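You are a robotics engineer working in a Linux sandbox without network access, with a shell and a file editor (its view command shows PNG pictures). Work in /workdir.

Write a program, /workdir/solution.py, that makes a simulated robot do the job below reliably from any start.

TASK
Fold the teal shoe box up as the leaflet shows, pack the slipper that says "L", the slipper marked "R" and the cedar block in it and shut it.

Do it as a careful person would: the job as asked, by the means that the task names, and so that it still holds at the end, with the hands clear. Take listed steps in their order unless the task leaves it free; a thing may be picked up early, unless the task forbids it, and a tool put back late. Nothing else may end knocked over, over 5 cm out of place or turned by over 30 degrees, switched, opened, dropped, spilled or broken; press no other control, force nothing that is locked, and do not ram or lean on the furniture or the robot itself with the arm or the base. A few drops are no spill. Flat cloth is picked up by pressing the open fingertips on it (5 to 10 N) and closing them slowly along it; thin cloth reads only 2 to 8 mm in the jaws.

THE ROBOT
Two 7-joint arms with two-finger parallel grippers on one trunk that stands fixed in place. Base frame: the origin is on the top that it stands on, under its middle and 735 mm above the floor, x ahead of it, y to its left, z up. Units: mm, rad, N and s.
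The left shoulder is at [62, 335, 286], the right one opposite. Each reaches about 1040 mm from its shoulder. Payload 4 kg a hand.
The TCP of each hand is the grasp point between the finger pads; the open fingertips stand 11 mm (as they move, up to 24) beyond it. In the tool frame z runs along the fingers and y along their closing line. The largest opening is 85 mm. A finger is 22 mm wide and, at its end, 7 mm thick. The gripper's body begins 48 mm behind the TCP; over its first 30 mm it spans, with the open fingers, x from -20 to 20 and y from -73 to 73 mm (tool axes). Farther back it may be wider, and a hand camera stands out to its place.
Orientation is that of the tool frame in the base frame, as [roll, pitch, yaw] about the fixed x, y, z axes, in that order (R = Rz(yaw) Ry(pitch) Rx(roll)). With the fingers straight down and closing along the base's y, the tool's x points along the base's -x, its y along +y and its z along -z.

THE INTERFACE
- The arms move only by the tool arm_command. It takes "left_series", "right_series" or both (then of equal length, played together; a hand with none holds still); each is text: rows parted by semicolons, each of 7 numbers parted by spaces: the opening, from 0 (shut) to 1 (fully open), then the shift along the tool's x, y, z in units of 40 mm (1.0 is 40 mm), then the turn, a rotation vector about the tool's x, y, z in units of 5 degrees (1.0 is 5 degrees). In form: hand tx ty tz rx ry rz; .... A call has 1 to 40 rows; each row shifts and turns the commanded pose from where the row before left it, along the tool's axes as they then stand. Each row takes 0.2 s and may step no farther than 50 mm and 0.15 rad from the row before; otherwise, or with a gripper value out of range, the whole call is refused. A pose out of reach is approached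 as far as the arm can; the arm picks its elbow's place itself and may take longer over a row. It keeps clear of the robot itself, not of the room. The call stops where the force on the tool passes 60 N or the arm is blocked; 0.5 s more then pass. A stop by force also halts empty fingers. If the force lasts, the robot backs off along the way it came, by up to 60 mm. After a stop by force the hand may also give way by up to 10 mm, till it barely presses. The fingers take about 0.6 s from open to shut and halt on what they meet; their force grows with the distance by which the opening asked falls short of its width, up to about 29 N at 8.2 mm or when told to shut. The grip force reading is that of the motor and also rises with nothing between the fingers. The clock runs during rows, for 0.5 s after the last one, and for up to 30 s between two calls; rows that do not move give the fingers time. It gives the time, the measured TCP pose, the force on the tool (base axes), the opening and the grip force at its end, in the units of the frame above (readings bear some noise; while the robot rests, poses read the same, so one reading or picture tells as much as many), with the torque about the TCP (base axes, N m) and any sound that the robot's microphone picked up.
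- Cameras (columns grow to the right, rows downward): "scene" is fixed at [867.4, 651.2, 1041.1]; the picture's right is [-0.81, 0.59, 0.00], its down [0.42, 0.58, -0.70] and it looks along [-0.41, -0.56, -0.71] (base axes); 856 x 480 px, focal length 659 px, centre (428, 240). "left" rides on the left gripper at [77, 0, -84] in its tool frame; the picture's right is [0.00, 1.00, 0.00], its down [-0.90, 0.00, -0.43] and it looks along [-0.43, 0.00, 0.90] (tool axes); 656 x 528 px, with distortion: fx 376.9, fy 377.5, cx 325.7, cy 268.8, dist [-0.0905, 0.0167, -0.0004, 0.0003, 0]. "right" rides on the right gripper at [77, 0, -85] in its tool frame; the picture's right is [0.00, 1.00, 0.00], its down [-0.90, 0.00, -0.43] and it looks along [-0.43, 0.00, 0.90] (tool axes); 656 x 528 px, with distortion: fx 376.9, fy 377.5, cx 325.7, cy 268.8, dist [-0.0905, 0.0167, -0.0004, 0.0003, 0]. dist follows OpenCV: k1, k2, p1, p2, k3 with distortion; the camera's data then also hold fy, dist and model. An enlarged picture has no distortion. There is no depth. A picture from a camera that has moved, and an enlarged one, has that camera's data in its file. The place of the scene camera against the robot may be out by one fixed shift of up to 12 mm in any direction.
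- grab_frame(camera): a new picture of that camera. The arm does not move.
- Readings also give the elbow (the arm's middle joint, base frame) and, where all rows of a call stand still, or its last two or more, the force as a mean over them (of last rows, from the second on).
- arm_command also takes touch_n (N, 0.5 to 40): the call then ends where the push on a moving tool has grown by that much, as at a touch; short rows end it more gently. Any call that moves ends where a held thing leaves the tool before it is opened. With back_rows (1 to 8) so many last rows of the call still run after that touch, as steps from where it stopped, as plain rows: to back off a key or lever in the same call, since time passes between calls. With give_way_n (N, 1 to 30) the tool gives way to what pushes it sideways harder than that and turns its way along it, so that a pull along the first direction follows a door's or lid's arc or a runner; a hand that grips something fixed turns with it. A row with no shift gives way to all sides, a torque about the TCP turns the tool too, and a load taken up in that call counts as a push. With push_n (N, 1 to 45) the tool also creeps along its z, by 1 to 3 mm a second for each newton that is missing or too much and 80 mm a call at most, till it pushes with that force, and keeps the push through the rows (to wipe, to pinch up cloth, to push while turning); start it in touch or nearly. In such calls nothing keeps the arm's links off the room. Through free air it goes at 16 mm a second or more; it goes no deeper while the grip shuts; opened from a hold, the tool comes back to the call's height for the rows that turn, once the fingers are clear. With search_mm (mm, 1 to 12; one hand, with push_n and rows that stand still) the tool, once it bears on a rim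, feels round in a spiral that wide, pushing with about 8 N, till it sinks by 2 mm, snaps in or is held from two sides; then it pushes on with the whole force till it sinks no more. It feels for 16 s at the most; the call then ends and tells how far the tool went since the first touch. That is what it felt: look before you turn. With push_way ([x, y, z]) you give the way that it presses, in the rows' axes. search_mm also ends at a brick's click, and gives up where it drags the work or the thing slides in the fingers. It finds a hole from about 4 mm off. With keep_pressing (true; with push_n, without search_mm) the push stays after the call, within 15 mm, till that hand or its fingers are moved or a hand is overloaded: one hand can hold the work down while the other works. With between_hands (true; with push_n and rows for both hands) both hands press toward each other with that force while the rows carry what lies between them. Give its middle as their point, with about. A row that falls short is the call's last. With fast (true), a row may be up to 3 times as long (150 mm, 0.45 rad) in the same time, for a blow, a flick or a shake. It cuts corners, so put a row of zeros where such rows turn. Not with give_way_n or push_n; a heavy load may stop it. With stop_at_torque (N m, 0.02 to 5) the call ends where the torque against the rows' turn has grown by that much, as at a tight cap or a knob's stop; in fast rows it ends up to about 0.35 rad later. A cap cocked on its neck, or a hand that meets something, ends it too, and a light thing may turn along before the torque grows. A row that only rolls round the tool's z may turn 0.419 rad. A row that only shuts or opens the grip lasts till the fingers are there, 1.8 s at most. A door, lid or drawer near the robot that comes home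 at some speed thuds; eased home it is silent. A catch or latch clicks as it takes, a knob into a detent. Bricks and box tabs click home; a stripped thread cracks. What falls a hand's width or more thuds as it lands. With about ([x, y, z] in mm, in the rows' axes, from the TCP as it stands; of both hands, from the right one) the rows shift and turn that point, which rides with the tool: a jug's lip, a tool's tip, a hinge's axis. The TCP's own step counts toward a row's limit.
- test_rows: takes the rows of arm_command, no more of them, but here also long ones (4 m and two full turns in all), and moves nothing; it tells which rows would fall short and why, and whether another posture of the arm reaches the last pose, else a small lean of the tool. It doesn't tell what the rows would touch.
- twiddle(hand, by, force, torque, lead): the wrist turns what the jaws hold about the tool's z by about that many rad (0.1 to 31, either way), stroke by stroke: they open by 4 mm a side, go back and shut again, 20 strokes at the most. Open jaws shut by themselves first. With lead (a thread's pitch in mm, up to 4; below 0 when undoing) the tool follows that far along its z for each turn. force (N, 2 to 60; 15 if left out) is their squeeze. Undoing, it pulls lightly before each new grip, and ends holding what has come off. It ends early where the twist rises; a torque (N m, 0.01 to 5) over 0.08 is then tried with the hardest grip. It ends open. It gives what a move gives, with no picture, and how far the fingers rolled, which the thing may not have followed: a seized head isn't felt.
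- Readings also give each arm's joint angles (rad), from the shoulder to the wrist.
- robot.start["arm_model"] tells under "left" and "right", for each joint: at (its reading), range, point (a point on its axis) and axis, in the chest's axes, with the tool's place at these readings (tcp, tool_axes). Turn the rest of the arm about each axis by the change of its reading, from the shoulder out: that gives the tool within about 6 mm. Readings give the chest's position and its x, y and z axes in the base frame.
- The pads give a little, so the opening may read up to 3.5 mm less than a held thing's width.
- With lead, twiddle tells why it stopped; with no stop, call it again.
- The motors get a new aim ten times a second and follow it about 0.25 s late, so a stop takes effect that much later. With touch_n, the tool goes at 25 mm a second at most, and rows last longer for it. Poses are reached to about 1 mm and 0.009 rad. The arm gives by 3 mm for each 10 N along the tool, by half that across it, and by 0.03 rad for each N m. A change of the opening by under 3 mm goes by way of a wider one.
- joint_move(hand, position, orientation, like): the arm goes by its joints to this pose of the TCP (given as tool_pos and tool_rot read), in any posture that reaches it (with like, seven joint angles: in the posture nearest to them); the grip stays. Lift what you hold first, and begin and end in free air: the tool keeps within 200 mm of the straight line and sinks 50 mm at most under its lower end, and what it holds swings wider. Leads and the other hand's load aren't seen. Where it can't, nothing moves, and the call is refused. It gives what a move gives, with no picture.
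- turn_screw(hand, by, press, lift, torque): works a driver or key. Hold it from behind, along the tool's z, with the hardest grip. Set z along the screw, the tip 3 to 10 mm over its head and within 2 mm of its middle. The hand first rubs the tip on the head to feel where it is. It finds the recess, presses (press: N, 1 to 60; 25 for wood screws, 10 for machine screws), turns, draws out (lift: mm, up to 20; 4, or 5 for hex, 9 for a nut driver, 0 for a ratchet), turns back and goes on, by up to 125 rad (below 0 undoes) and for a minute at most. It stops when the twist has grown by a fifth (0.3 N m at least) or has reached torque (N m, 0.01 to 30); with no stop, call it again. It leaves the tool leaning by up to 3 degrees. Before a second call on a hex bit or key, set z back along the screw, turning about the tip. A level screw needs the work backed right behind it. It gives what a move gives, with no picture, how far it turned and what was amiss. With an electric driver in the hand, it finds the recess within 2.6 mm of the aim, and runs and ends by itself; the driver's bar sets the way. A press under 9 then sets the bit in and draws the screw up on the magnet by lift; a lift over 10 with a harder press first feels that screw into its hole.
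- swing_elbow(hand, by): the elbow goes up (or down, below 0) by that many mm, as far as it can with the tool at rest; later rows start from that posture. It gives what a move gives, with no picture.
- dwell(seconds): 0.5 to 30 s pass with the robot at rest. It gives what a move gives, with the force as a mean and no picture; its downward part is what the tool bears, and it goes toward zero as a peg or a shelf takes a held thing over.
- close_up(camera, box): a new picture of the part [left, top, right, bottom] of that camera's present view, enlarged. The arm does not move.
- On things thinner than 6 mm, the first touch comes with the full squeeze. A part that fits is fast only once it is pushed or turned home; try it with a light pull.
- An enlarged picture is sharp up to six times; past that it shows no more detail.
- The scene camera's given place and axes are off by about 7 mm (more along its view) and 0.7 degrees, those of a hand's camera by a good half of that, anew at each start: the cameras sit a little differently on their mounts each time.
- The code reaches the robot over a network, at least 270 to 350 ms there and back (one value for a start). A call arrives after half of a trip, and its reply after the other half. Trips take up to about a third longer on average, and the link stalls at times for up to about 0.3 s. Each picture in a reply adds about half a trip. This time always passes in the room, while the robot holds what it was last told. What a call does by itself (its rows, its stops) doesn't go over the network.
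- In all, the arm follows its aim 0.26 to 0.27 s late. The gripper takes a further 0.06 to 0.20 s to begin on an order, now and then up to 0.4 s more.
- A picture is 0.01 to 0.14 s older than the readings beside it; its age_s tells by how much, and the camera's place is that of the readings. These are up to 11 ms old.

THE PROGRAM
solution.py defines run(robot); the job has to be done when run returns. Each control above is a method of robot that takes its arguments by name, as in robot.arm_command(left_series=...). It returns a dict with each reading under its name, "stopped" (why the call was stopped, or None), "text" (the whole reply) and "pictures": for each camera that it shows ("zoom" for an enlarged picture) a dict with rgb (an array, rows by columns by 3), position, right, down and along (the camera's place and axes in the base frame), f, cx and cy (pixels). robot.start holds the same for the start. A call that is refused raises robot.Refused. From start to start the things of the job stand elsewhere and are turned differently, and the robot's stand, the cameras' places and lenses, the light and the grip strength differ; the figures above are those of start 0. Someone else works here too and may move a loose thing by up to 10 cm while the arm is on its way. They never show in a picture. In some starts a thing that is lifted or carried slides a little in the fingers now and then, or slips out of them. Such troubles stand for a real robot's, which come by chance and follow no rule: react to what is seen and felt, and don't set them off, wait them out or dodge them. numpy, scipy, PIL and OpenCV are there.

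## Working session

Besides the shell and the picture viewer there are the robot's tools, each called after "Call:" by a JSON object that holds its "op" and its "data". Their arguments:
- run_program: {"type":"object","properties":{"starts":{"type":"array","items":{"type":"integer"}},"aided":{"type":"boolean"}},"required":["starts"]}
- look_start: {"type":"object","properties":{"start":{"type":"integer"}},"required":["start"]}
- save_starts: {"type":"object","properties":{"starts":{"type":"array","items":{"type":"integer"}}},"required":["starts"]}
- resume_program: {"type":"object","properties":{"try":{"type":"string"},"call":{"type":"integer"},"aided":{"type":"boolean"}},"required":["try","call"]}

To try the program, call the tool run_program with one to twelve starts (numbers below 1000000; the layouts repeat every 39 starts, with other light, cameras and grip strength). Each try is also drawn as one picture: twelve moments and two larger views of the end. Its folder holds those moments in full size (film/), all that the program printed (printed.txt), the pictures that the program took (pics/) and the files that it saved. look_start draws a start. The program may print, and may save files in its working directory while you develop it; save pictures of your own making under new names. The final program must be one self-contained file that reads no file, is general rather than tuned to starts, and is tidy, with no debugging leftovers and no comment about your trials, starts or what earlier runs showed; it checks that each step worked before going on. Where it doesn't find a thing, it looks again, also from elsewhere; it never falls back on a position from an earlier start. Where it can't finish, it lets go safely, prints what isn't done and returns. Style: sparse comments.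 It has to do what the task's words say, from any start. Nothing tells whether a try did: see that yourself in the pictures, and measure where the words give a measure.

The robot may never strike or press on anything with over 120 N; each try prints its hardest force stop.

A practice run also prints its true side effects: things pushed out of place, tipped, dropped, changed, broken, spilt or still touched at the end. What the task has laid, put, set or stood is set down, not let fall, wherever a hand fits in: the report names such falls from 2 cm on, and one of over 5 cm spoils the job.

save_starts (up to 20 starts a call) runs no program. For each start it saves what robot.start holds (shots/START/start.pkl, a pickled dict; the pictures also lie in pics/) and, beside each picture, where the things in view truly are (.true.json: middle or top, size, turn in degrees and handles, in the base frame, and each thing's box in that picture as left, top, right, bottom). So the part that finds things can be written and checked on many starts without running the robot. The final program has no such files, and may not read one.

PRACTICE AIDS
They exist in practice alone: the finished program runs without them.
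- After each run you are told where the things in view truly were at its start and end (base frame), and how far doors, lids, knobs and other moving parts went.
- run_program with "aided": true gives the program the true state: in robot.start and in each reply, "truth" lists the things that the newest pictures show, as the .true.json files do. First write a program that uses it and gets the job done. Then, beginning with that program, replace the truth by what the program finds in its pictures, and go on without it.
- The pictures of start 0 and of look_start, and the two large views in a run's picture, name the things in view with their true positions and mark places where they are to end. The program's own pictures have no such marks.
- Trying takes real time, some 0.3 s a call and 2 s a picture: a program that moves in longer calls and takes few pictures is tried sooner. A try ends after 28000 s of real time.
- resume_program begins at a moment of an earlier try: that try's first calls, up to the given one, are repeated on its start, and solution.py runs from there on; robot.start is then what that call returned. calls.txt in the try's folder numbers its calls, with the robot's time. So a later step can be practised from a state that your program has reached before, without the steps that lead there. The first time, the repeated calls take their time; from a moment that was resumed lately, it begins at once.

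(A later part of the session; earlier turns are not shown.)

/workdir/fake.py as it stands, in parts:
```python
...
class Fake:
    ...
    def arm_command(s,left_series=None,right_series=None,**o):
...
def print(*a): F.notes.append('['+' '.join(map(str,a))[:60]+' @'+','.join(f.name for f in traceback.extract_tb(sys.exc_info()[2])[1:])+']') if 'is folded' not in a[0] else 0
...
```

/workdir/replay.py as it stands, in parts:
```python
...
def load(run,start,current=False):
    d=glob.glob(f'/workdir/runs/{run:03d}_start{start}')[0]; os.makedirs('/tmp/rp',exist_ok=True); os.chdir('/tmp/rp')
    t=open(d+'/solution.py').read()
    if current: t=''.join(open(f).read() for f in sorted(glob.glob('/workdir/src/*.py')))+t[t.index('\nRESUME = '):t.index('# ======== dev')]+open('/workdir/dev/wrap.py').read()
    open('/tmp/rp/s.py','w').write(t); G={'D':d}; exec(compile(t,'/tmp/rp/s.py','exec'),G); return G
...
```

View /tmp/m.png

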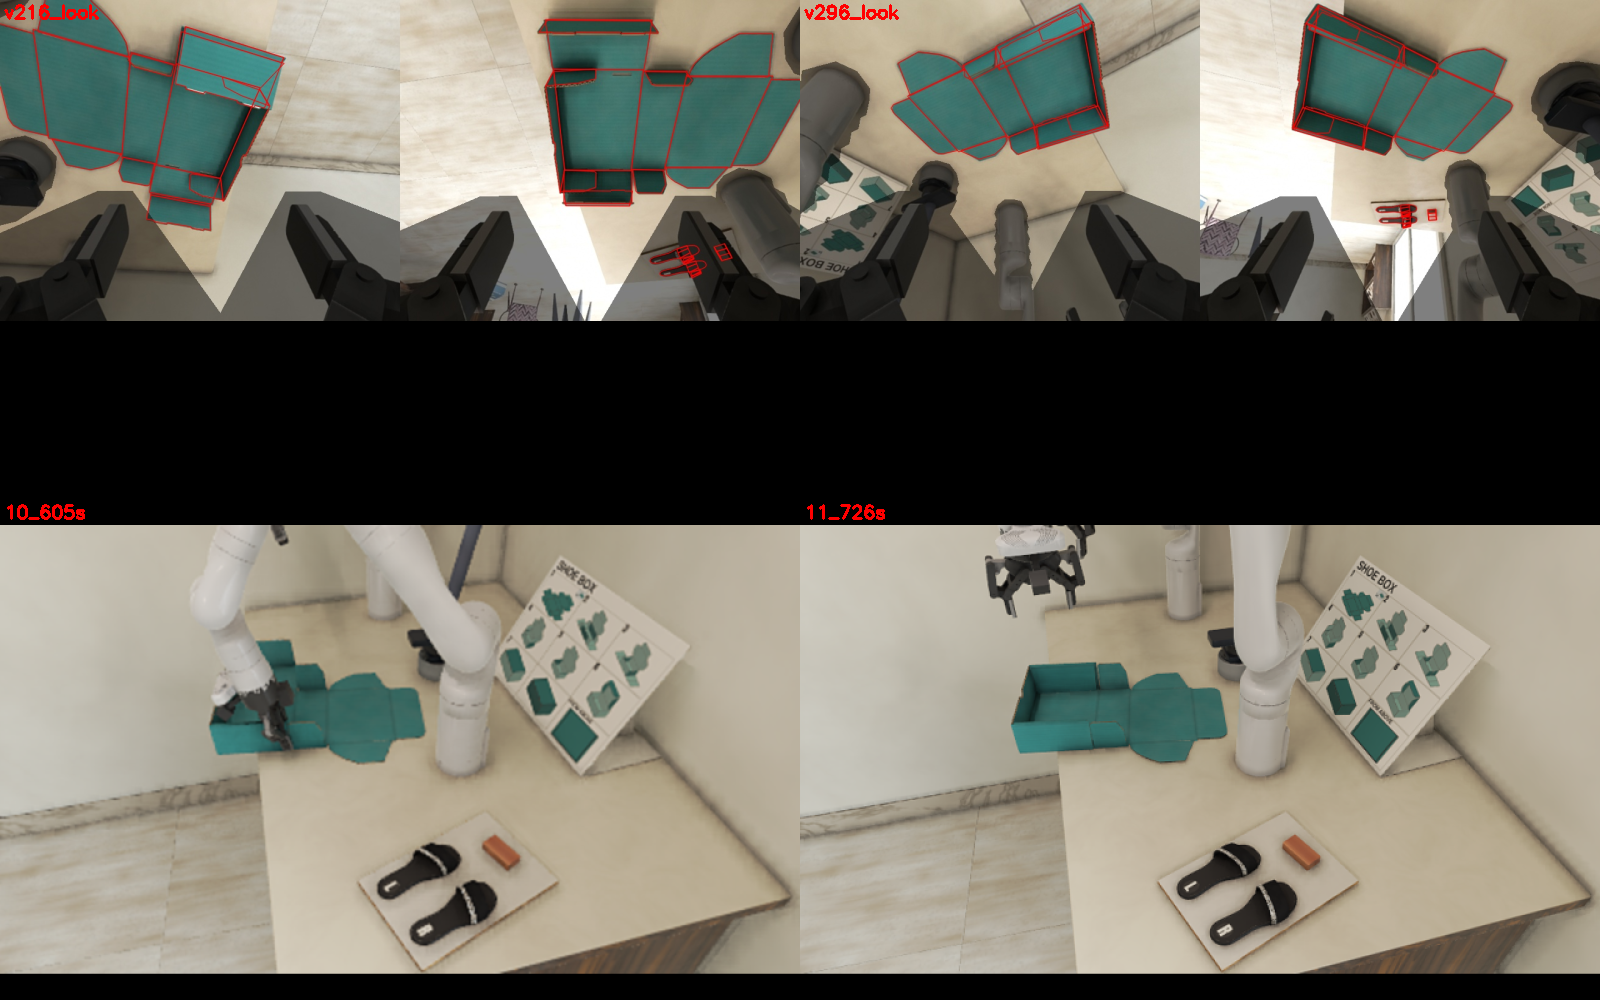

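```bash
cd /workdir && cat > /tmp/q.py <<'E'
import pickle,sys,numpy as np,glob
np.set_printoptions(precision=2,suppress=True)
seen=set()
for f in sorted(glob.glob('runs/*/rec.pkl'))[::-1]:
    s=f.split('start')[1].split('/')[0]
    if s in seen: continue
    rec=pickle.load(open(f,'rb'))
    g=[[r[h+'_grasp_force'] for n,kw,r in rec if n=='arm_command' and isinstance(r,dict) and 2<r[h+'_width']<4] for h in ('left','right')]
    if g[0] or g[1]: seen.add(s); print(f,[round(float(np.median(x)),1) for x in g if x])
E
python3 /tmp/q.py; python3 -c "
import pickle
r=pickle.load(open('/workdir/runs/049_start2/rec.pkl','rb'))
print(r[0][2].keys()); print(r[173][2]['text'])"
```

```text
runs/049_start7/rec.pkl [24.8, 24.9]
runs/049_start24/rec.pkl [37.5, 37.5]
runs/049_start2/rec.pkl [15.1, 15.1]
runs/049_start19/rec.pkl [26.9, 26.8]
runs/048_start18/rec.pkl [33.7, 33.6]
runs/048_start17/rec.pkl [25.9, 25.8]
runs/047_start1/rec.pkl [37.6, 37.5]
runs/047_start0/rec.pkl [23.8, 23.8]
runs/046_start3/rec.pkl [37.5, 37.6]
runs/046_start14/rec.pkl [34.7, 34.5]
dict_keys(['stopped', 'text', 'clock', 'left_tool_pos', 'left_tool_rot', 'left_contact_force', 'left_ft_torque', 'left_width', 'left_grasp_force', 'left_joint angles', 'left_elbow', 'right_tool_pos', 'right_tool_rot', 'right_contact_force', 'right_ft_torque', 'right_width', 'right_grasp_force', 'right_joint angles', 'right_elbow', 'chest position', 'chest axes', 'truth', 'pictures', 'arm_model'])
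clock: 387.6
left_tool_pos: [297.6, 224.2, 212.4]
left_tool_rot: [-3.141, -0.033, -0.171]
left_contact_force: [-0.2, 0.2, 0.5]
left_mean force: [-0.16, -0.07, -0.08]
left_ft_torque: [0.01, 0.03, 0.04]
left_width: 40.3
left_grasp_force: 0.1
left_joint angles: [0.339, -0.007, -0.086, 2.206, 0.01, 0.911, -0.258]
left_elbow: [60.0, 337.8, 708.1]
right_tool_pos: [231.5, 21.1, 59.8]
right_tool_rot: [3.138, -0.176, -0.174]
right_contact_force: [0.2, -0.2, 1.1]
right_mean force: [0.19, 0.39, 0.13]
right_ft_torque: [0.03, -0.05, -0.07]
right_width: 2.7
right_grasp_force: 15.4
right_joint angles: [1.204, 0.576, -0.065, 2.061, 0.429, 0.525, -1.808]
right_elbow: [147.6, -116.9, 640.4]
right joints allow a turn about the tool's z of: [2.443, -5.585]
chest position: [0.1, 0.1, 285.9]
chest axes: [[1.0, 0.0, 0.0], [0.0, 1.0, 0.0], [0.0, 0.0, 1.0]]
```

```bash
cd /workdir && cat > /tmp/q.py <<'E'
import pickle,sys,numpy as np,glob
np.set_printoptions(precision=2,suppress=True)
seen=set()
for f in sorted(glob.glob('runs/*/rec.pkl'))[::-1]:
    s=f.split('start')[1].split('/')[0]
    if s in seen: continue
    rec=pickle.load(open(f,'rb'))
    out=[]
    for lo,hi in ((-2,1),(2,4),(25,33),(55,66)):
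        g=[r[h+'_grasp_force'] for h in ('left','right') for n,kw,r in rec if n=='arm_command' and isinstance(r,dict) and lo<r[h+'_width']<hi and r[h+'_grasp_force']>5]
        out.append(round(float(np.median(g)),1) if g else None)
    seen.add(s); print(f,out)
E
python3 /tmp/q.py
```

```text
runs/049_start7/rec.pkl [21.7, 24.8, 29.7, 29.7]
runs/049_start24/rec.pkl [34.3, 37.5, 42.6, 42.6]
runs/049_start2/rec.pkl [14.5, 15.1, 20.1, None]
runs/049_start19/rec.pkl [24.2, 26.8, 31.9, 31.6]
runs/048_start18/rec.pkl [29.0, 33.7, 38.9, 38.2]
runs/048_start17/rec.pkl [23.2, 25.8, 30.5, 30.7]
runs/047_start1/rec.pkl [33.5, 37.5, 42.5, 42.8]
runs/047_start0/rec.pkl [21.6, 23.8, 28.8, 28.9]
runs/046_start3/rec.pkl [33.8, 37.5, 42.8, 42.6]
runs/046_start14/rec.pkl [30.2, 34.6, 39.5, 39.1]
```

```bash
cd /workdir && cat > solution.py <<'E'
def run(robot):
    r = robot.arm_command(left_series='; '.join(['0 0 0 0 0 0 0'] * 4))
    print('grip', round(r['left_grasp_force'], 1))
E
```

```text
(no output)
```

Call:
{"op": "run_program", "data": {"starts": [42,46,48,49,50,51,52,54,55,56,57,58], "aided": true}}

```text
start 42: the program ran to its end; ended at 2 s after 1 calls; force stops 0; side effects: none; picture: runs/050_start42/film.png
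truly, at the start (base frame, mm): teal shoe box middle [355.0, -311.0, 2.0], turned 89.0 degrees; slipper middle [284.0, 202.0, 25.0], turned 93.0 degrees; teal shoe box inside top [351.0, -311.0, 3.0], turned 89.0 degrees; slipper middle [378.0, 205.0, 25.0], turned 90.0 degrees; cedar block middle [326.0, 338.0, 17.0], turned 6.0 degrees; teal shoe box front wall middle [465.0, -313.0, 2.0], turned to 0.0 degrees (shut 90.0, open 0.0); teal shoe box right front ear middle [466.0, -174.0, 2.0], turned to -0.0 degrees (shut 90.0, open 0.0); white work board middle [329.0, 248.0, 4.0], turned 2.0 degrees; teal shoe box left front ear middle [462.0, -451.0, 2.0], turned to -0.0 degrees (shut 90.0, open 0.0); teal shoe box right outer wall middle [357.0, -166.0, 2.0], turned to 0.0 degrees (shut 90.0, open 0.0); teal shoe box left outer wall middle [352.0, -456.0, 2.0], turned to 0.0 degrees (shut 90.0, open 0.0); teal shoe box right wall top middle [358.0, -126.0, 2.0], turned to 0.0 degrees (shut 90.0, open 0.0); teal shoe box back wall middle [244.0, -309.0, 2.0], turned to -0.0 degrees (shut 90.0, open 0.0); teal shoe box left wall top middle [352.0, -496.0, 2.0], turned to 0.0 degrees (shut 90.0, open 0.0); teal shoe box right inner wall middle [359.0, -87.0, 2.0], turned to 0.0 degrees (shut 90.0, open 0.0); teal shoe box right back ear middle [248.0, -170.0, 2.0], turned to 0.0 degrees (shut 90.0, open 0.0)
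truly, at the end (base frame, mm): teal shoe box middle [355.0, -311.0, 2.0], turned 89.0 degrees; slipper middle [284.0, 202.0, 25.0], turned 93.0 degrees; teal shoe box inside top [351.0, -311.0, 3.0], turned 89.0 degrees; slipper middle [378.0, 205.0, 25.0], turned 90.0 degrees; cedar block middle [326.0, 338.0, 17.0], turned 6.0 degrees; teal shoe box front wall middle [465.0, -313.0, 2.0], turned to 0.0 degrees (shut 90.0, open 0.0); teal shoe box right front ear middle [466.0, -174.0, 2.0], turned to -0.0 degrees (shut 90.0, open 0.0); white work board middle [329.0, 248.0, 4.0], turned 2.0 degrees; teal shoe box left front ear middle [462.0, -451.0, 2.0], turned to -0.0 degrees (shut 90.0, open 0.0); teal shoe box right outer wall middle [357.0, -166.0, 2.0], turned to 0.0 degrees (shut 90.0, open 0.0); teal shoe box left outer wall middle [352.0, -456.0, 2.0], turned to 0.0 degrees (shut 90.0, open 0.0); teal shoe box right wall top middle [358.0, -126.0, 2.0], turned to 0.0 degrees (shut 90.0, open 0.0); teal shoe box back wall middle [244.0, -309.0, 2.0], turned to -0.0 degrees (shut 90.0, open 0.0); teal shoe box left wall top middle [352.0, -496.0, 2.0], turned to 0.0 degrees (shut 90.0, open 0.0); teal shoe box right inner wall middle [359.0, -87.0, 2.0], turned to 0.0 degrees (shut 90.0, open 0.0); teal shoe box right back ear middle [248.0, -170.0, 2.0], turned to 0.0 degrees (shut 90.0, open 0.0)
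truly, parts that move: teal shoe box front wall turns from 90 (shut) to 0 (open) degrees: 0 at the start, 0 to 0 on the way, 0 at the end; teal shoe box right front ear turns from 90 (shut) to 0 (open) degrees: -0 at the start, -0 to -0 on the way, -0 at the end; teal shoe box left front ear turns from 90 (shut) to 0 (open) degrees: -0 at the start, -0 to -0 on the way, -0 at the end; teal shoe box right outer wall turns from 90 (shut) to 0 (open) degrees: 0 at the start, 0 to 0 on the way, 0 at the end; teal shoe box left outer wall turns from 90 (shut) to 0 (open) degrees: 0 at the start, 0 to 0 on the way, 0 at the end; teal shoe box right wall top turns from 90 (shut) to 0 (open) degrees: 0 at the start, 0 to 0 on the way, 0 at the end; teal shoe box back wall turns from 90 (shut) to 0 (open) degrees: -0 at the start, -0 to -0 on the way, -0 at the end; teal shoe box left wall top turns from 90 (shut) to 0 (open) degrees: 0 at the start, 0 to 0 on the way, 0 at the end
grip 17.8

start 46: the program ran to its end; ended at 2 s after 1 calls; force stops 0; side effects: none; picture: runs/050_start46/film.png
truly, at the start (base frame, mm): teal shoe box middle [371.0, -261.0, 2.0], turned 97.0 degrees; slipper middle [265.0, 204.0, 25.0], turned 31.0 degrees; teal shoe box inside top [367.0, -261.0, 3.0], turned 97.0 degrees; slipper middle [312.0, 123.0, 25.0], turned 28.0 degrees; cedar block middle [405.0, 231.0, 17.0], turned -56.0 degrees; teal shoe box front wall middle [481.0, -247.0, 2.0], turned to 0.0 degrees (shut 90.0, open 0.0); white work board middle [327.0, 186.0, 4.0], turned -60.0 degrees; teal shoe box right front ear middle [463.0, -110.0, 2.0], turned to -0.0 degrees (shut 90.0, open 0.0); teal shoe box left front ear middle [496.0, -385.0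, 2.0], turned to -0.0 degrees (shut 90.0, open 0.0); teal shoe box right outer wall middle [353.0, -117.0, 2.0], turned to 0.0 degrees (shut 90.0, open 0.0); teal shoe box right inner wall middle [344.0, -38.0, 2.0], turned to 0.0 degrees (shut 90.0, open 0.0); teal shoe box right wall top middle [349.0, -77.0, 2.0], turned to 0.0 degrees (shut 90.0, open 0.0); teal shoe box left outer wall middle [389.0, -405.0, 2.0], turned to 0.0 degrees (shut 90.0, open 0.0); teal shoe box back wall middle [261.0, -274.0, 2.0], turned to -0.0 degrees (shut 90.0, open 0.0); teal shoe box left wall top middle [394.0, -444.0, 2.0], turned to 0.0 degrees (shut 90.0, open 0.0); teal shoe box right back ear middle [246.0, -136.0, 2.0], turned to 0.0 degrees (shut 90.0, open 0.0)
truly, at the end (base frame, mm): teal shoe box middle [371.0, -261.0, 2.0], turned 97.0 degrees; slipper middle [265.0, 204.0, 25.0], turned 31.0 degrees; teal shoe box inside top [367.0, -261.0, 3.0], turned 97.0 degrees; slipper middle [312.0, 123.0, 25.0], turned 28.0 degrees; cedar block middle [405.0, 231.0, 17.0], turned -56.0 degrees; teal shoe box front wall middle [481.0, -247.0, 2.0], turned to 0.0 degrees (shut 90.0, open 0.0); white work board middle [327.0, 186.0, 4.0], turned -60.0 degrees; teal shoe box right front ear middle [463.0, -110.0, 2.0], turned to -0.0 degrees (shut 90.0, open 0.0); teal shoe box left front ear middle [496.0, -385.0, 2.0], turned to -0.0 degrees (shut 90.0, open 0.0); teal shoe box right outer wall middle [353.0, -117.0, 2.0], turned to 0.0 degrees (shut 90.0, open 0.0); teal shoe box right inner wall middle [344.0, -38.0, 2.0], turned to 0.0 degrees (shut 90.0, open 0.0); teal shoe box right wall top middle [349.0, -77.0, 2.0], turned to 0.0 degrees (shut 90.0, open 0.0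); teal shoe box left outer wall middle [389.0, -405.0, 2.0], turned to 0.0 degrees (shut 90.0, open 0.0); teal shoe box back wall middle [261.0, -274.0, 2.0], turned to -0.0 degrees (shut 90.0, open 0.0); teal shoe box left wall top middle [394.0, -444.0, 2.0], turned to 0.0 degrees (shut 90.0, open 0.0); teal shoe box left inner wall middle [398.0, -483.0, 2.0], turned to 0.0 degrees (shut 90.0, open 0.0)
truly, parts that move: teal shoe box front wall turns from 90 (shut) to 0 (open) degrees: 0 at the start, 0 to 0 on the way, 0 at the end; teal shoe box right front ear turns from 90 (shut) to 0 (open) degrees: -0 at the start, -0 to -0 on the way, -0 at the end; teal shoe box left front ear turns from 90 (shut) to 0 (open) degrees: -0 at the start, -0 to -0 on the way, -0 at the end; teal shoe box right outer wall turns from 90 (shut) to 0 (open) degrees: 0 at the start, 0 to 0 on the way, 0 at the end; teal shoe box right inner wall turns from 90 (shut) to 0 (open) degrees: 0 at the start, 0 to 0 on the way, 0 at the end; teal shoe box right wall top turns from 90 (shut) to 0 (open) degrees: 0 at the start, 0 to 0 on the way, 0 at the end; teal shoe box left outer wall turns from 90 (shut) to 0 (open) degrees: 0 at the start, 0 to 0 on the way, 0 at the end; teal shoe box back wall turns from 90 (shut) to 0 (open) degrees: -0 at the start, -0 to -0 on the way, -0 at the end
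grip 24.8

start 48: the program ran to its end; ended at 2 s after 1 calls; force stops 0; side effects: none; picture: runs/050_start48/film.png
truly, at the start (base frame, mm): teal shoe box middle [295.0, -249.0, 2.0], turned 119.0 degrees; slipper middle [278.0, 313.0, 25.0], turned -27.0 degrees; teal shoe box inside top [292.0, -251.0, 3.0], turned 119.0 degrees; slipper middle [235.0, 230.0, 25.0], turned -30.0 degrees; cedar block middle [376.0, 209.0, 17.0], turned -114.0 degrees; teal shoe box front wall middle [391.0, -195.0, 2.0], turned to 0.0 degrees (shut 90.0, open 0.0); teal shoe box left front ear middle [458.0, -316.0, 2.0], turned to -0.0 degrees (shut 90.0, open 0.0); teal shoe box left outer wall middle [366.0, -375.0, 2.0], turned to 0.0 degrees (shut 90.0, open 0.0); teal shoe box right front ear middle [322.0, -74.0, 2.0], turned to -0.0 degrees (shut 90.0, open 0.0); teal shoe box left wall top middle [386.0, -410.0, 2.0], turned to 0.0 degrees (shut 90.0, open 0.0); white work board middle [296.0, 251.0, 4.0], turned -118.0 degrees; teal shoe box left inner wall middle [405.0, -444.0, 2.0], turned to 0.0 degrees (shut 90.0, open 0.0); teal shoe box right outer wall middle [224.0, -122.0, 2.0], turned to 0.0 degrees (shut 90.0, open 0.0); teal shoe box left back ear middle [268.0, -423.0, 2.0], turned to 0.0 degrees (shut 90.0, open 0.0); teal shoe box back wall middle [199.0, -303.0, 2.0], turned to -0.0 degrees (shut 90.0, open 0.0); teal shoe box right wall top middle [204.0, -88.0, 2.0], turned to 0.0 degrees (shut 90.0, open 0.0)
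truly, at the end (base frame, mm): teal shoe box middle [295.0, -249.0, 2.0], turned 119.0 degrees; slipper middle [278.0, 313.0, 25.0], turned -27.0 degrees; teal shoe box inside top [292.0, -251.0, 3.0], turned 119.0 degrees; slipper middle [235.0, 230.0, 25.0], turned -30.0 degrees; cedar block middle [376.0, 209.0, 17.0], turned -114.0 degrees; teal shoe box front wall middle [391.0, -195.0, 2.0], turned to 0.0 degrees (shut 90.0, open 0.0); teal shoe box left front ear middle [458.0, -316.0, 2.0], turned to -0.0 degrees (shut 90.0, open 0.0); teal shoe box left outer wall middle [366.0, -375.0, 2.0], turned to 0.0 degrees (shut 90.0, open 0.0); teal shoe box right front ear middle [322.0, -74.0, 2.0], turned to -0.0 degrees (shut 90.0, open 0.0); teal shoe box left wall top middle [386.0, -410.0, 2.0], turned to 0.0 degrees (shut 90.0, open 0.0); white work board middle [296.0, 251.0, 4.0], turned -118.0 degrees; teal shoe box left inner wall middle [405.0, -444.0, 2.0], turned to 0.0 degrees (shut 90.0, open 0.0); teal shoe box right outer wall middle [224.0, -122.0, 2.0], turned to 0.0 degrees (shut 90.0, open 0.0); teal shoe box left back ear middle [268.0, -423.0, 2.0], turned to 0.0 degrees (shut 90.0, open 0.0); teal shoe box back wall middle [199.0, -303.0, 2.0], turned to -0.0 degrees (shut 90.0, open 0.0); teal shoe box right wall top middle [204.0, -88.0, 2.0], turned to 0.0 degrees (shut 90.0, open 0.0)
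truly, parts that move: teal shoe box front wall turns from 90 (shut) to 0 (open) degrees: 0 at the start, 0 to 0 on the way, 0 at the end; teal shoe box left front ear turns from 90 (shut) to 0 (open) degrees: -0 at the start, -0 to -0 on the way, -0 at the end; teal shoe box left outer wall turns from 90 (shut) to 0 (open) degrees: 0 at the start, 0 to 0 on the way, 0 at the end; teal shoe box right front ear turns from 90 (shut) to 0 (open) degrees: -0 at the start, -0 to -0 on the way, -0 at the end; teal shoe box left wall top turns from 90 (shut) to 0 (open) degrees: 0 at the start, 0 to 0 on the way, 0 at the end; teal shoe box left inner wall turns from 90 (shut) to 0 (open) degrees: 0 at the start, 0 to 0 on the way, 0 at the end; teal shoe box right outer wall turns from 90 (shut) to 0 (open) degrees: 0 at the start, 0 to 0 on the way, 0 at the end; teal shoe box left back ear turns from 90 (shut) to 0 (open) degrees: 0 at the start, 0 to 0 on the way, 0 at the end
grip 22.6

start 49: the program ran to its end; ended at 2 s after 1 calls; force stops 0; side effects: none; picture: runs/050_start49/film.png
truly, at the start (base frame, mm): teal shoe box middle [274.0, -207.0, 2.0], turned 71.0 degrees; slipper middle [258.0, 275.0, 25.0], turned -21.0 degrees; teal shoe box inside top [270.0, -205.0, 3.0], turned 71.0 degrees; slipper middle [223.0, 189.0, 25.0], turned -24.0 degrees; cedar block middle [366.0, 181.0, 17.0], turned -108.0 degrees; teal shoe box right front ear middle [423.0, -112.0, 2.0], turned to -0.0 degrees (shut 90.0, open 0.0); teal shoe box right inner wall middle [348.0, 5.0, 2.0], turned to 0.0 degrees (shut 90.0, open 0.0); white work board middle [282.0, 215.0, 4.0], turned -112.0 degrees; teal shoe box front wall middle [377.0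, -243.0, 2.0], turned to 0.0 degrees (shut 90.0, open 0.0); teal shoe box right outer wall middle [322.0, -70.0, 2.0], turned to 0.0 degrees (shut 90.0, open 0.0); teal shoe box right wall top middle [335.0, -32.0, 2.0], turned to 0.0 degrees (shut 90.0, open 0.0); teal shoe box left front ear middle [330.0, -374.0, 2.0], turned to -0.0 degrees (shut 90.0, open 0.0); teal shoe box right back ear middle [217.0, -39.0, 2.0], turned to 0.0 degrees (shut 90.0, open 0.0); teal shoe box back wall middle [169.0, -170.0, 2.0], turned to -0.0 degrees (shut 90.0, open 0.0); teal shoe box left outer wall middle [225.0, -343.0, 2.0], turned to 0.0 degrees (shut 90.0, open 0.0)
truly, at the end (base frame, mm): teal shoe box middle [274.0, -207.0, 2.0], turned 71.0 degrees; slipper middle [258.0, 275.0, 25.0], turned -21.0 degrees; teal shoe box inside top [270.0, -205.0, 3.0], turned 71.0 degrees; slipper middle [223.0, 189.0, 25.0], turned -24.0 degrees; cedar block middle [366.0, 181.0, 17.0], turned -108.0 degrees; teal shoe box right front ear middle [423.0, -112.0, 2.0], turned to -0.0 degrees (shut 90.0, open 0.0); teal shoe box right inner wall middle [348.0, 5.0, 2.0], turned to 0.0 degrees (shut 90.0, open 0.0); white work board middle [282.0, 215.0, 4.0], turned -112.0 degrees; teal shoe box front wall middle [377.0, -243.0, 2.0], turned to 0.0 degrees (shut 90.0, open 0.0); teal shoe box right outer wall middle [322.0, -70.0, 2.0], turned to 0.0 degrees (shut 90.0, open 0.0); teal shoe box right wall top middle [335.0, -32.0, 2.0], turned to 0.0 degrees (shut 90.0, open 0.0); teal shoe box left front ear middle [330.0, -374.0, 2.0], turned to -0.0 degrees (shut 90.0, open 0.0); teal shoe box right back ear middle [217.0, -39.0, 2.0], turned to 0.0 degrees (shut 90.0, open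 0.0); teal shoe box back wall middle [169.0, -170.0, 2.0], turned to -0.0 degrees (shut 90.0, open 0.0); teal shoe box left outer wall middle [225.0, -343.0, 2.0], turned to 0.0 degrees (shut 90.0, open 0.0)
truly, parts that move: teal shoe box right front ear turns from 90 (shut) to 0 (open) degrees: -0 at the start, -0 to -0 on the way, -0 at the end; teal shoe box right inner wall turns from 90 (shut) to 0 (open) degrees: 0 at the start, 0 to 0 on the way, 0 at the end; teal shoe box front wall turns from 90 (shut) to 0 (open) degrees: 0 at the start, 0 to 0 on the way, 0 at the end; teal shoe box right outer wall turns from 90 (shut) to 0 (open) degrees: 0 at the start, 0 to 0 on the way, 0 at the end; teal shoe box right wall top turns from 90 (shut) to 0 (open) degrees: 0 at the start, 0 to 0 on the way, 0 at the end; teal shoe box left front ear turns from 90 (shut) to 0 (open) degrees: -0 at the start, -0 to -0 on the way, -0 at the end; teal shoe box right back ear turns from 90 (shut) to 0 (open) degrees: 0 at the start, 0 to 0 on the way, 0 at the end; teal shoe box back wall turns from 90 (shut) to 0 (open) degrees: -0 at the start, -0 to -0 on the way, -0 at the end
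grip 33.4

start 50: the program ran to its end; ended at 2 s after 1 calls; force stops 0; side effects: none; picture: runs/050_start50/film.png
truly, at the start (base frame, mm): teal shoe box middle [313.0, -247.0, 2.0], turned 72.0 degrees; slipper middle [253.0, 327.0, 25.0], turned 5.0 degrees; teal shoe box inside top [309.0, -245.0, 3.0], turned 72.0 degrees; slipper middle [259.0, 234.0, 25.0], turned 2.0 degrees; cedar block middle [391.0, 290.0, 17.0], turned -82.0 degrees; teal shoe box right front ear middle [459.0, -148.0, 2.0], turned to -0.0 degrees (shut 90.0, open 0.0); teal shoe box right outer wall middle [357.0, -109.0, 2.0], turned to 0.0 degrees (shut 90.0, open 0.0); teal shoe box right wall top middle [369.0, -71.0, 2.0], turned to 0.0 degrees (shut 90.0, open 0.0); teal shoe box right inner wall middle [381.0, -33.0, 2.0], turned to 0.0 degrees (shut 90.0, open 0.0); teal shoe box front wall middle [418.0, -280.0, 2.0], turned to 0.0 degrees (shut 90.0, open 0.0); white work board middle [301.0, 284.0, 4.0], turned -86.0 degrees; teal shoe box right back ear middle [251.0, -81.0, 2.0], turned to 0.0 degrees (shut 90.0, open 0.0); teal shoe box back wall middle [207.0, -213.0, 2.0], turned to -0.0 degrees (shut 90.0, open 0.0); teal shoe box left front ear middle [374.0, -412.0, 2.0], turned to -0.0 degrees (shut 90.0, open 0.0); teal shoe box left outer wall middle [268.0, -385.0, 2.0], turned to 0.0 degrees (shut 90.0, open 0.0); teal shoe box right lid wing middle [140.0, -60.0, 2.0], turned to 0.0 degrees (shut 90.0, open 0.0)
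truly, at the end (base frame, mm): teal shoe box middle [313.0, -247.0, 2.0], turned 72.0 degrees; slipper middle [253.0, 327.0, 25.0], turned 5.0 degrees; teal shoe box inside top [309.0, -245.0, 3.0], turned 72.0 degrees; slipper middle [259.0, 234.0, 25.0], turned 2.0 degrees; cedar block middle [391.0, 290.0, 17.0], turned -82.0 degrees; teal shoe box right front ear middle [459.0, -148.0, 2.0], turned to -0.0 degrees (shut 90.0, open 0.0); teal shoe box right outer wall middle [357.0, -109.0, 2.0], turned to 0.0 degrees (shut 90.0, open 0.0); teal shoe box right wall top middle [369.0, -71.0, 2.0], turned to 0.0 degrees (shut 90.0, open 0.0); teal shoe box right inner wall middle [381.0, -33.0, 2.0], turned to 0.0 degrees (shut 90.0, open 0.0); teal shoe box front wall middle [418.0, -280.0, 2.0], turned to 0.0 degrees (shut 90.0, open 0.0); white work board middle [301.0, 284.0, 4.0], turned -86.0 degrees; teal shoe box right back ear middle [251.0, -81.0, 2.0], turned to 0.0 degrees (shut 90.0, open 0.0); teal shoe box back wall middle [207.0, -213.0, 2.0], turned to -0.0 degrees (shut 90.0, open 0.0); teal shoe box left front ear middle [374.0, -412.0, 2.0], turned to -0.0 degrees (shut 90.0, open 0.0); teal shoe box left outer wall middle [268.0, -385.0, 2.0], turned to 0.0 degrees (shut 90.0, open 0.0); teal shoe box right lid wing middle [140.0, -60.0, 2.0], turned to 0.0 degrees (shut 90.0, open 0.0)
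truly, parts that move: teal shoe box right front ear turns from 90 (shut) to 0 (open) degrees: -0 at the start, -0 to -0 on the way, -0 at the end; teal shoe box right outer wall turns from 90 (shut) to 0 (open) degrees: 0 at the start, 0 to 0 on the way, 0 at the end; teal shoe box right wall top turns from 90 (shut) to 0 (open) degrees: 0 at the start, 0 to 0 on the way, 0 at the end; teal shoe box right inner wall turns from 90 (shut) to 0 (open) degrees: 0 at the start, 0 to 0 on the way, 0 at the end; teal shoe box front wall turns from 90 (shut) to 0 (open) degrees: 0 at the start, 0 to 0 on the way, 0 at the end; teal shoe box right back ear turns from 90 (shut) to 0 (open) degrees: 0 at the start, 0 to 0 on the way, 0 at the end; teal shoe box back wall turns from 90 (shut) to 0 (open) degrees: -0 at the start, -0 to -0 on the way, -0 at the end; teal shoe box left front ear turns from 90 (shut) to 0 (open) degrees: -0 at the start, -0 to -0 on the way, -0 at the end
grip 17.4

start 51: the program ran to its end; ended at 2 s after 1 calls; force stops 0; side effects: none; picture: runs/050_start51/film.png
truly, at the start (base frame, mm): teal shoe box middle [318.0, -258.0, 2.0], turned 99.0 degrees; slipper middle [271.0, 266.0, 25.0], turned 17.0 degrees; teal shoe box inside top [315.0, -258.0, 3.0], turned 99.0 degrees; slipper middle [297.0, 176.0, 25.0], turned 14.0 degrees; cedar block middle [413.0, 259.0, 17.0], turned -70.0 degrees; teal shoe box front wall middle [427.0, -241.0, 2.0], turned to 0.0 degrees (shut 90.0, open 0.0); teal shoe box left front ear middle [448.0, -378.0, 2.0], turned to -0.0 degrees (shut 90.0, open 0.0); teal shoe box right front ear middle [405.0, -104.0, 2.0], turned to -0.0 degrees (shut 90.0, open 0.0); teal shoe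 box left outer wall middle [340.0, -401.0, 2.0], turned to 0.0 degrees (shut 90.0, open 0.0); white work board middle [327.0, 234.0, 4.0], turned -74.0 degrees; teal shoe box left wall top middle [347.0, -440.0, 2.0], turned to 0.0 degrees (shut 90.0, open 0.0); teal shoe box right outer wall middle [296.0, -114.0, 2.0], turned to 0.0 degrees (shut 90.0, open 0.0); teal shoe box left inner wall middle [353.0, -479.0, 2.0], turned to 0.0 degrees (shut 90.0, open 0.0); teal shoe box right wall top middle [290.0, -75.0, 2.0], turned to 0.0 degrees (shut 90.0, open 0.0); teal shoe box right inner wall middle [284.0, -36.0, 2.0], turned to 0.0 degrees (shut 90.0, open 0.0); teal shoe box back wall middle [209.0, -274.0, 2.0], turned to -0.0 degrees (shut 90.0, open 0.0)
truly, at the end (base frame, mm): teal shoe box middle [318.0, -258.0, 2.0], turned 99.0 degrees; slipper middle [271.0, 266.0, 25.0], turned 17.0 degrees; teal shoe box inside top [315.0, -258.0, 3.0], turned 99.0 degrees; slipper middle [297.0, 176.0, 25.0], turned 14.0 degrees; cedar block middle [413.0, 259.0, 17.0], turned -70.0 degrees; teal shoe box front wall middle [427.0, -241.0, 2.0], turned to 0.0 degrees (shut 90.0, open 0.0); teal shoe box left front ear middle [448.0, -378.0, 2.0], turned to -0.0 degrees (shut 90.0, open 0.0); teal shoe box right front ear middle [405.0, -104.0, 2.0], turned to -0.0 degrees (shut 90.0, open 0.0); teal shoe box left outer wall middle [340.0, -401.0, 2.0], turned to 0.0 degrees (shut 90.0, open 0.0); white work board middle [327.0, 234.0, 4.0], turned -74.0 degrees; teal shoe box left wall top middle [347.0, -440.0, 2.0], turned to 0.0 degrees (shut 90.0, open 0.0); teal shoe box right outer wall middle [296.0, -114.0, 2.0], turned to 0.0 degrees (shut 90.0, open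 0.0); teal shoe box left inner wall middle [353.0, -479.0, 2.0], turned to 0.0 degrees (shut 90.0, open 0.0); teal shoe box right wall top middle [290.0, -75.0, 2.0], turned to 0.0 degrees (shut 90.0, open 0.0); teal shoe box right inner wall middle [284.0, -36.0, 2.0], turned to 0.0 degrees (shut 90.0, open 0.0); teal shoe box back wall middle [209.0, -274.0, 2.0], turned to -0.0 degrees (shut 90.0, open 0.0)
truly, parts that move: teal shoe box front wall turns from 90 (shut) to 0 (open) degrees: 0 at the start, 0 to 0 on the way, 0 at the end; teal shoe box left front ear turns from 90 (shut) to 0 (open) degrees: -0 at the start, -0 to -0 on the way, -0 at the end; teal shoe box right front ear turns from 90 (shut) to 0 (open) degrees: -0 at the start, -0 to -0 on the way, -0 at the end; teal shoe box left outer wall turns from 90 (shut) to 0 (open) degrees: 0 at the start, 0 to 0 on the way, 0 at the end; teal shoe box left wall top turns from 90 (shut) to 0 (open) degrees: 0 at the start, 0 to 0 on the way, 0 at the end; teal shoe box right outer wall turns from 90 (shut) to 0 (open) degrees: 0 at the start, 0 to 0 on the way, 0 at the end; teal shoe box left inner wall turns from 90 (shut) to 0 (open) degrees: 0 at the start, 0 to 0 on the way, 0 at the end; teal shoe box right wall top turns from 90 (shut) to 0 (open) degrees: 0 at the start, 0 to 0 on the way, 0 at the end
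grip 26.7

start 52: the program ran to its end; ended at 2 s after 1 calls; force stops 0; side effects: none; picture: runs/050_start52/film.png
truly, at the start (base frame, mm): teal shoe box middle [281.0, -198.0, 2.0], turned 141.0 degrees; slipper middle [271.0, 176.0, 25.0], turned 110.0 degrees; teal shoe box inside top [278.0, -201.0, 3.0], turned 141.0 degrees; slipper middle [360.0, 206.0, 25.0], turned 107.0 degrees; cedar block middle [272.0, 319.0, 17.0], turned 23.0 degrees; teal shoe box left front ear middle [457.0, -201.0, 2.0], turned to -0.0 degrees (shut 90.0, open 0.0); teal shoe box front wall middle [350.0, -113.0, 2.0], turned to 0.0 degrees (shut 90.0, open 0.0); teal shoe box left outer wall middle [393.0, -290.0, 2.0], turned to 0.0 degrees (shut 90.0, open 0.0); teal shoe box left wall top middle [424.0, -315.0, 2.0], turned to 0.0 degrees (shut 90.0, open 0.0); white work board middle [301.0, 233.0, 4.0], turned 19.0 degrees; teal shoe box left inner wall middle [454.0, -340.0, 2.0], turned to 0.0 degrees (shut 90.0, open 0.0); teal shoe box right front ear middle [242.0, -26.0, 2.0], turned to -0.0 degrees (shut 90.0, open 0.0); teal shoe box left back ear middle [319.0, -370.0, 2.0], turned to 0.0 degrees (shut 90.0, open 0.0); teal shoe box back wall middle [211.0, -284.0, 2.0], turned to -0.0 degrees (shut 90.0, open 0.0); teal shoe box right outer wall middle [168.0, -107.0, 2.0], turned to 0.0 degrees (shut 90.0, open 0.0); teal shoe box right wall top middle [137.0, -82.0, 2.0], turned to 0.0 degrees (shut 90.0, open 0.0)
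truly, at the end (base frame, mm): teal shoe box middle [281.0, -198.0, 2.0], turned 141.0 degrees; slipper middle [271.0, 176.0, 25.0], turned 110.0 degrees; teal shoe box inside top [278.0, -201.0, 3.0], turned 141.0 degrees; slipper middle [360.0, 206.0, 25.0], turned 107.0 degrees; cedar block middle [272.0, 319.0, 17.0], turned 23.0 degrees; teal shoe box left front ear middle [457.0, -201.0, 2.0], turned to -0.0 degrees (shut 90.0, open 0.0); teal shoe box front wall middle [350.0, -113.0, 2.0], turned to 0.0 degrees (shut 90.0, open 0.0); teal shoe box left outer wall middle [393.0, -290.0, 2.0], turned to 0.0 degrees (shut 90.0, open 0.0); teal shoe box left wall top middle [424.0, -315.0, 2.0], turned to 0.0 degrees (shut 90.0, open 0.0); white work board middle [301.0, 233.0, 4.0], turned 19.0 degrees; teal shoe box left inner wall middle [454.0, -340.0, 2.0], turned to 0.0 degrees (shut 90.0, open 0.0); teal shoe box right front ear middle [242.0, -26.0, 2.0], turned to -0.0 degrees (shut 90.0, open 0.0); teal shoe box left back ear middle [319.0, -370.0, 2.0], turned to 0.0 degrees (shut 90.0, open 0.0); teal shoe box back wall middle [211.0, -284.0, 2.0], turned to -0.0 degrees (shut 90.0, open 0.0); teal shoe box right outer wall middle [168.0, -107.0, 2.0], turned to 0.0 degrees (shut 90.0, open 0.0); teal shoe box right wall top middle [137.0, -82.0, 2.0], turned to 0.0 degrees (shut 90.0, open 0.0)
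truly, parts that move: teal shoe box left front ear turns from 90 (shut) to 0 (open) degrees: -0 at the start, -0 to -0 on the way, -0 at the end; teal shoe box front wall turns from 90 (shut) to 0 (open) degrees: 0 at the start, 0 to 0 on the way, 0 at the end; teal shoe box left outer wall turns from 90 (shut) to 0 (open) degrees: 0 at the start, 0 to 0 on the way, 0 at the end; teal shoe box left wall top turns from 90 (shut) to 0 (open) degrees: 0 at the start, 0 to 0 on the way, 0 at the end; teal shoe box left inner wall turns from 90 (shut) to 0 (open) degrees: 0 at the start, 0 to 0 on the way, 0 at the end; teal shoe box right front ear turns from 90 (shut) to 0 (open) degrees: -0 at the start, -0 to -0 on the way, -0 at the end; teal shoe box left back ear turns from 90 (shut) to 0 (open) degrees: 0 at the start, 0 to 0 on the way, 0 at the end; teal shoe box back wall turns from 90 (shut) to 0 (open) degrees: -0 at the start, -0 to -0 on the way, -0 at the end
grip 22.4

start 54: the program ran to its end; ended at 2 s after 1 calls; force stops 0; side effects: none; picture: runs/050_start54/film.png
truly, at the start (base frame, mm): teal shoe box middle [305.0, -294.0, 2.0], turned 77.0 degrees; slipper middle [303.0, 270.0, 25.0], turned -39.0 degrees; teal shoe box inside top [301.0, -293.0, 3.0], turned 77.0 degrees; slipper middle [242.0, 199.0, 25.0], turned -42.0 degrees; cedar block middle [375.0, 147.0, 17.0], turned -126.0 degrees; teal shoe box right front ear middle [444.0, -184.0, 2.0], turned to -0.0 degrees (shut 90.0, open 0.0); teal shoe box front wall middle [412.0, -319.0, 2.0], turned to 0.0 degrees (shut 90.0, open 0.0); teal shoe box right outer wall middle [339.0, -153.0, 2.0], turned to 0.0 degrees (shut 90.0, open 0.0); teal shoe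 box right wall top middle [348.0, -114.0, 2.0], turned to 0.0 degrees (shut 90.0, open 0.0); teal shoe box right inner wall middle [357.0, -76.0, 2.0], turned to 0.0 degrees (shut 90.0, open 0.0); teal shoe box left front ear middle [379.0, -454.0, 2.0], turned to -0.0 degrees (shut 90.0, open 0.0); white work board middle [307.0, 205.0, 4.0], turned -130.0 degrees; teal shoe box left outer wall middle [271.0, -435.0, 2.0], turned to 0.0 degrees (shut 90.0, open 0.0); teal shoe box right back ear middle [231.0, -133.0, 2.0], turned to 0.0 degrees (shut 90.0, open 0.0); teal shoe box back wall middle [197.0, -268.0, 2.0], turned to -0.0 degrees (shut 90.0, open 0.0); teal shoe box left wall top middle [262.0, -473.0, 2.0], turned to 0.0 degrees (shut 90.0, open 0.0)
truly, at the end (base frame, mm): teal shoe box middle [305.0, -294.0, 2.0], turned 77.0 degrees; slipper middle [303.0, 270.0, 25.0], turned -39.0 degrees; teal shoe box inside top [301.0, -293.0, 3.0], turned 77.0 degrees; slipper middle [242.0, 199.0, 25.0], turned -42.0 degrees; cedar block middle [375.0, 147.0, 17.0], turned -126.0 degrees; teal shoe box right front ear middle [444.0, -184.0, 2.0], turned to -0.0 degrees (shut 90.0, open 0.0); teal shoe box front wall middle [412.0, -319.0, 2.0], turned to 0.0 degrees (shut 90.0, open 0.0); teal shoe box right outer wall middle [339.0, -153.0, 2.0], turned to 0.0 degrees (shut 90.0, open 0.0); teal shoe box right wall top middle [348.0, -114.0, 2.0], turned to 0.0 degrees (shut 90.0, open 0.0); teal shoe box right inner wall middle [357.0, -76.0, 2.0], turned to 0.0 degrees (shut 90.0, open 0.0); teal shoe box left front ear middle [379.0, -454.0, 2.0], turned to -0.0 degrees (shut 90.0, open 0.0); white work board middle [307.0, 205.0, 4.0], turned -130.0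 degrees; teal shoe box left outer wall middle [271.0, -435.0, 2.0], turned to 0.0 degrees (shut 90.0, open 0.0); teal shoe box right back ear middle [231.0, -133.0, 2.0], turned to 0.0 degrees (shut 90.0, open 0.0); teal shoe box back wall middle [197.0, -268.0, 2.0], turned to -0.0 degrees (shut 90.0, open 0.0); teal shoe box left wall top middle [262.0, -473.0, 2.0], turned to 0.0 degrees (shut 90.0, open 0.0)
truly, parts that move: teal shoe box right front ear turns from 90 (shut) to 0 (open) degrees: -0 at the start, -0 to -0 on the way, -0 at the end; teal shoe box front wall turns from 90 (shut) to 0 (open) degrees: 0 at the start, 0 to 0 on the way, 0 at the end; teal shoe box right outer wall turns from 90 (shut) to 0 (open) degrees: 0 at the start, 0 to 0 on the way, 0 at the end; teal shoe box right wall top turns from 90 (shut) to 0 (open) degrees: 0 at the start, 0 to 0 on the way, 0 at the end; teal shoe box right inner wall turns from 90 (shut) to 0 (open) degrees: 0 at the start, 0 to 0 on the way, 0 at the end; teal shoe box left front ear turns from 90 (shut) to 0 (open) degrees: -0 at the start, -0 to -0 on the way, -0 at the end; teal shoe box left outer wall turns from 90 (shut) to 0 (open) degrees: 0 at the start, 0 to 0 on the way, 0 at the end; teal shoe box right back ear turns from 90 (shut) to 0 (open) degrees: 0 at the start, 0 to 0 on the way, 0 at the end
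grip 17.1

start 55: the program ran to its end; ended at 2 s after 1 calls; force stops 0; side effects: none; picture: runs/050_start55/film.png
truly, at the start (base frame, mm): teal shoe box middle [365.0, -222.0, 2.0], turned 110.0 degrees; slipper middle [254.0, 200.0, 25.0], turned 54.0 degrees; teal shoe box inside top [361.0, -223.0, 3.0], turned 110.0 degrees; slipper middle [329.0, 144.0, 25.0], turned 51.0 degrees; cedar block middle [373.0, 280.0, 17.0], turned -33.0 degrees; white work board middle [319.0, 208.0, 4.0], turned -37.0 degrees; teal shoe box front wall middle [468.0, -184.0, 2.0], turned to 0.0 degrees (shut 90.0, open 0.0); teal shoe box left front ear middle [515.0, -314.0, 2.0], turned to -0.0 degrees (shut 90.0, open 0.0); teal shoe box left outer wall middle [415.0, -358.0, 2.0], turned to 0.0 degrees (shut 90.0, open 0.0); teal shoe box left wall top middle [428.0, -395.0, 2.0], turned to 0.0 degrees (shut 90.0, open 0.0); teal shoe box right inner wall middle [287.0, -11.0, 2.0], turned to 0.0 degrees (shut 90.0, open 0.0); teal shoe box right front ear middle [419.0, -54.0, 2.0], turned to -0.0 degrees (shut 90.0, open 0.0); teal shoe box left inner wall middle [442.0, -432.0, 2.0], turned to 0.0 degrees (shut 90.0, open 0.0); teal shoe box right wall top middle [301.0, -48.0, 2.0], turned to 0.0 degrees (shut 90.0, open 0.0); teal shoe box back wall middle [261.0, -260.0, 2.0], turned to -0.0 degrees (shut 90.0, open 0.0); teal shoe box right outer wall middle [314.0, -85.0, 2.0], turned to 0.0 degrees (shut 90.0, open 0.0)
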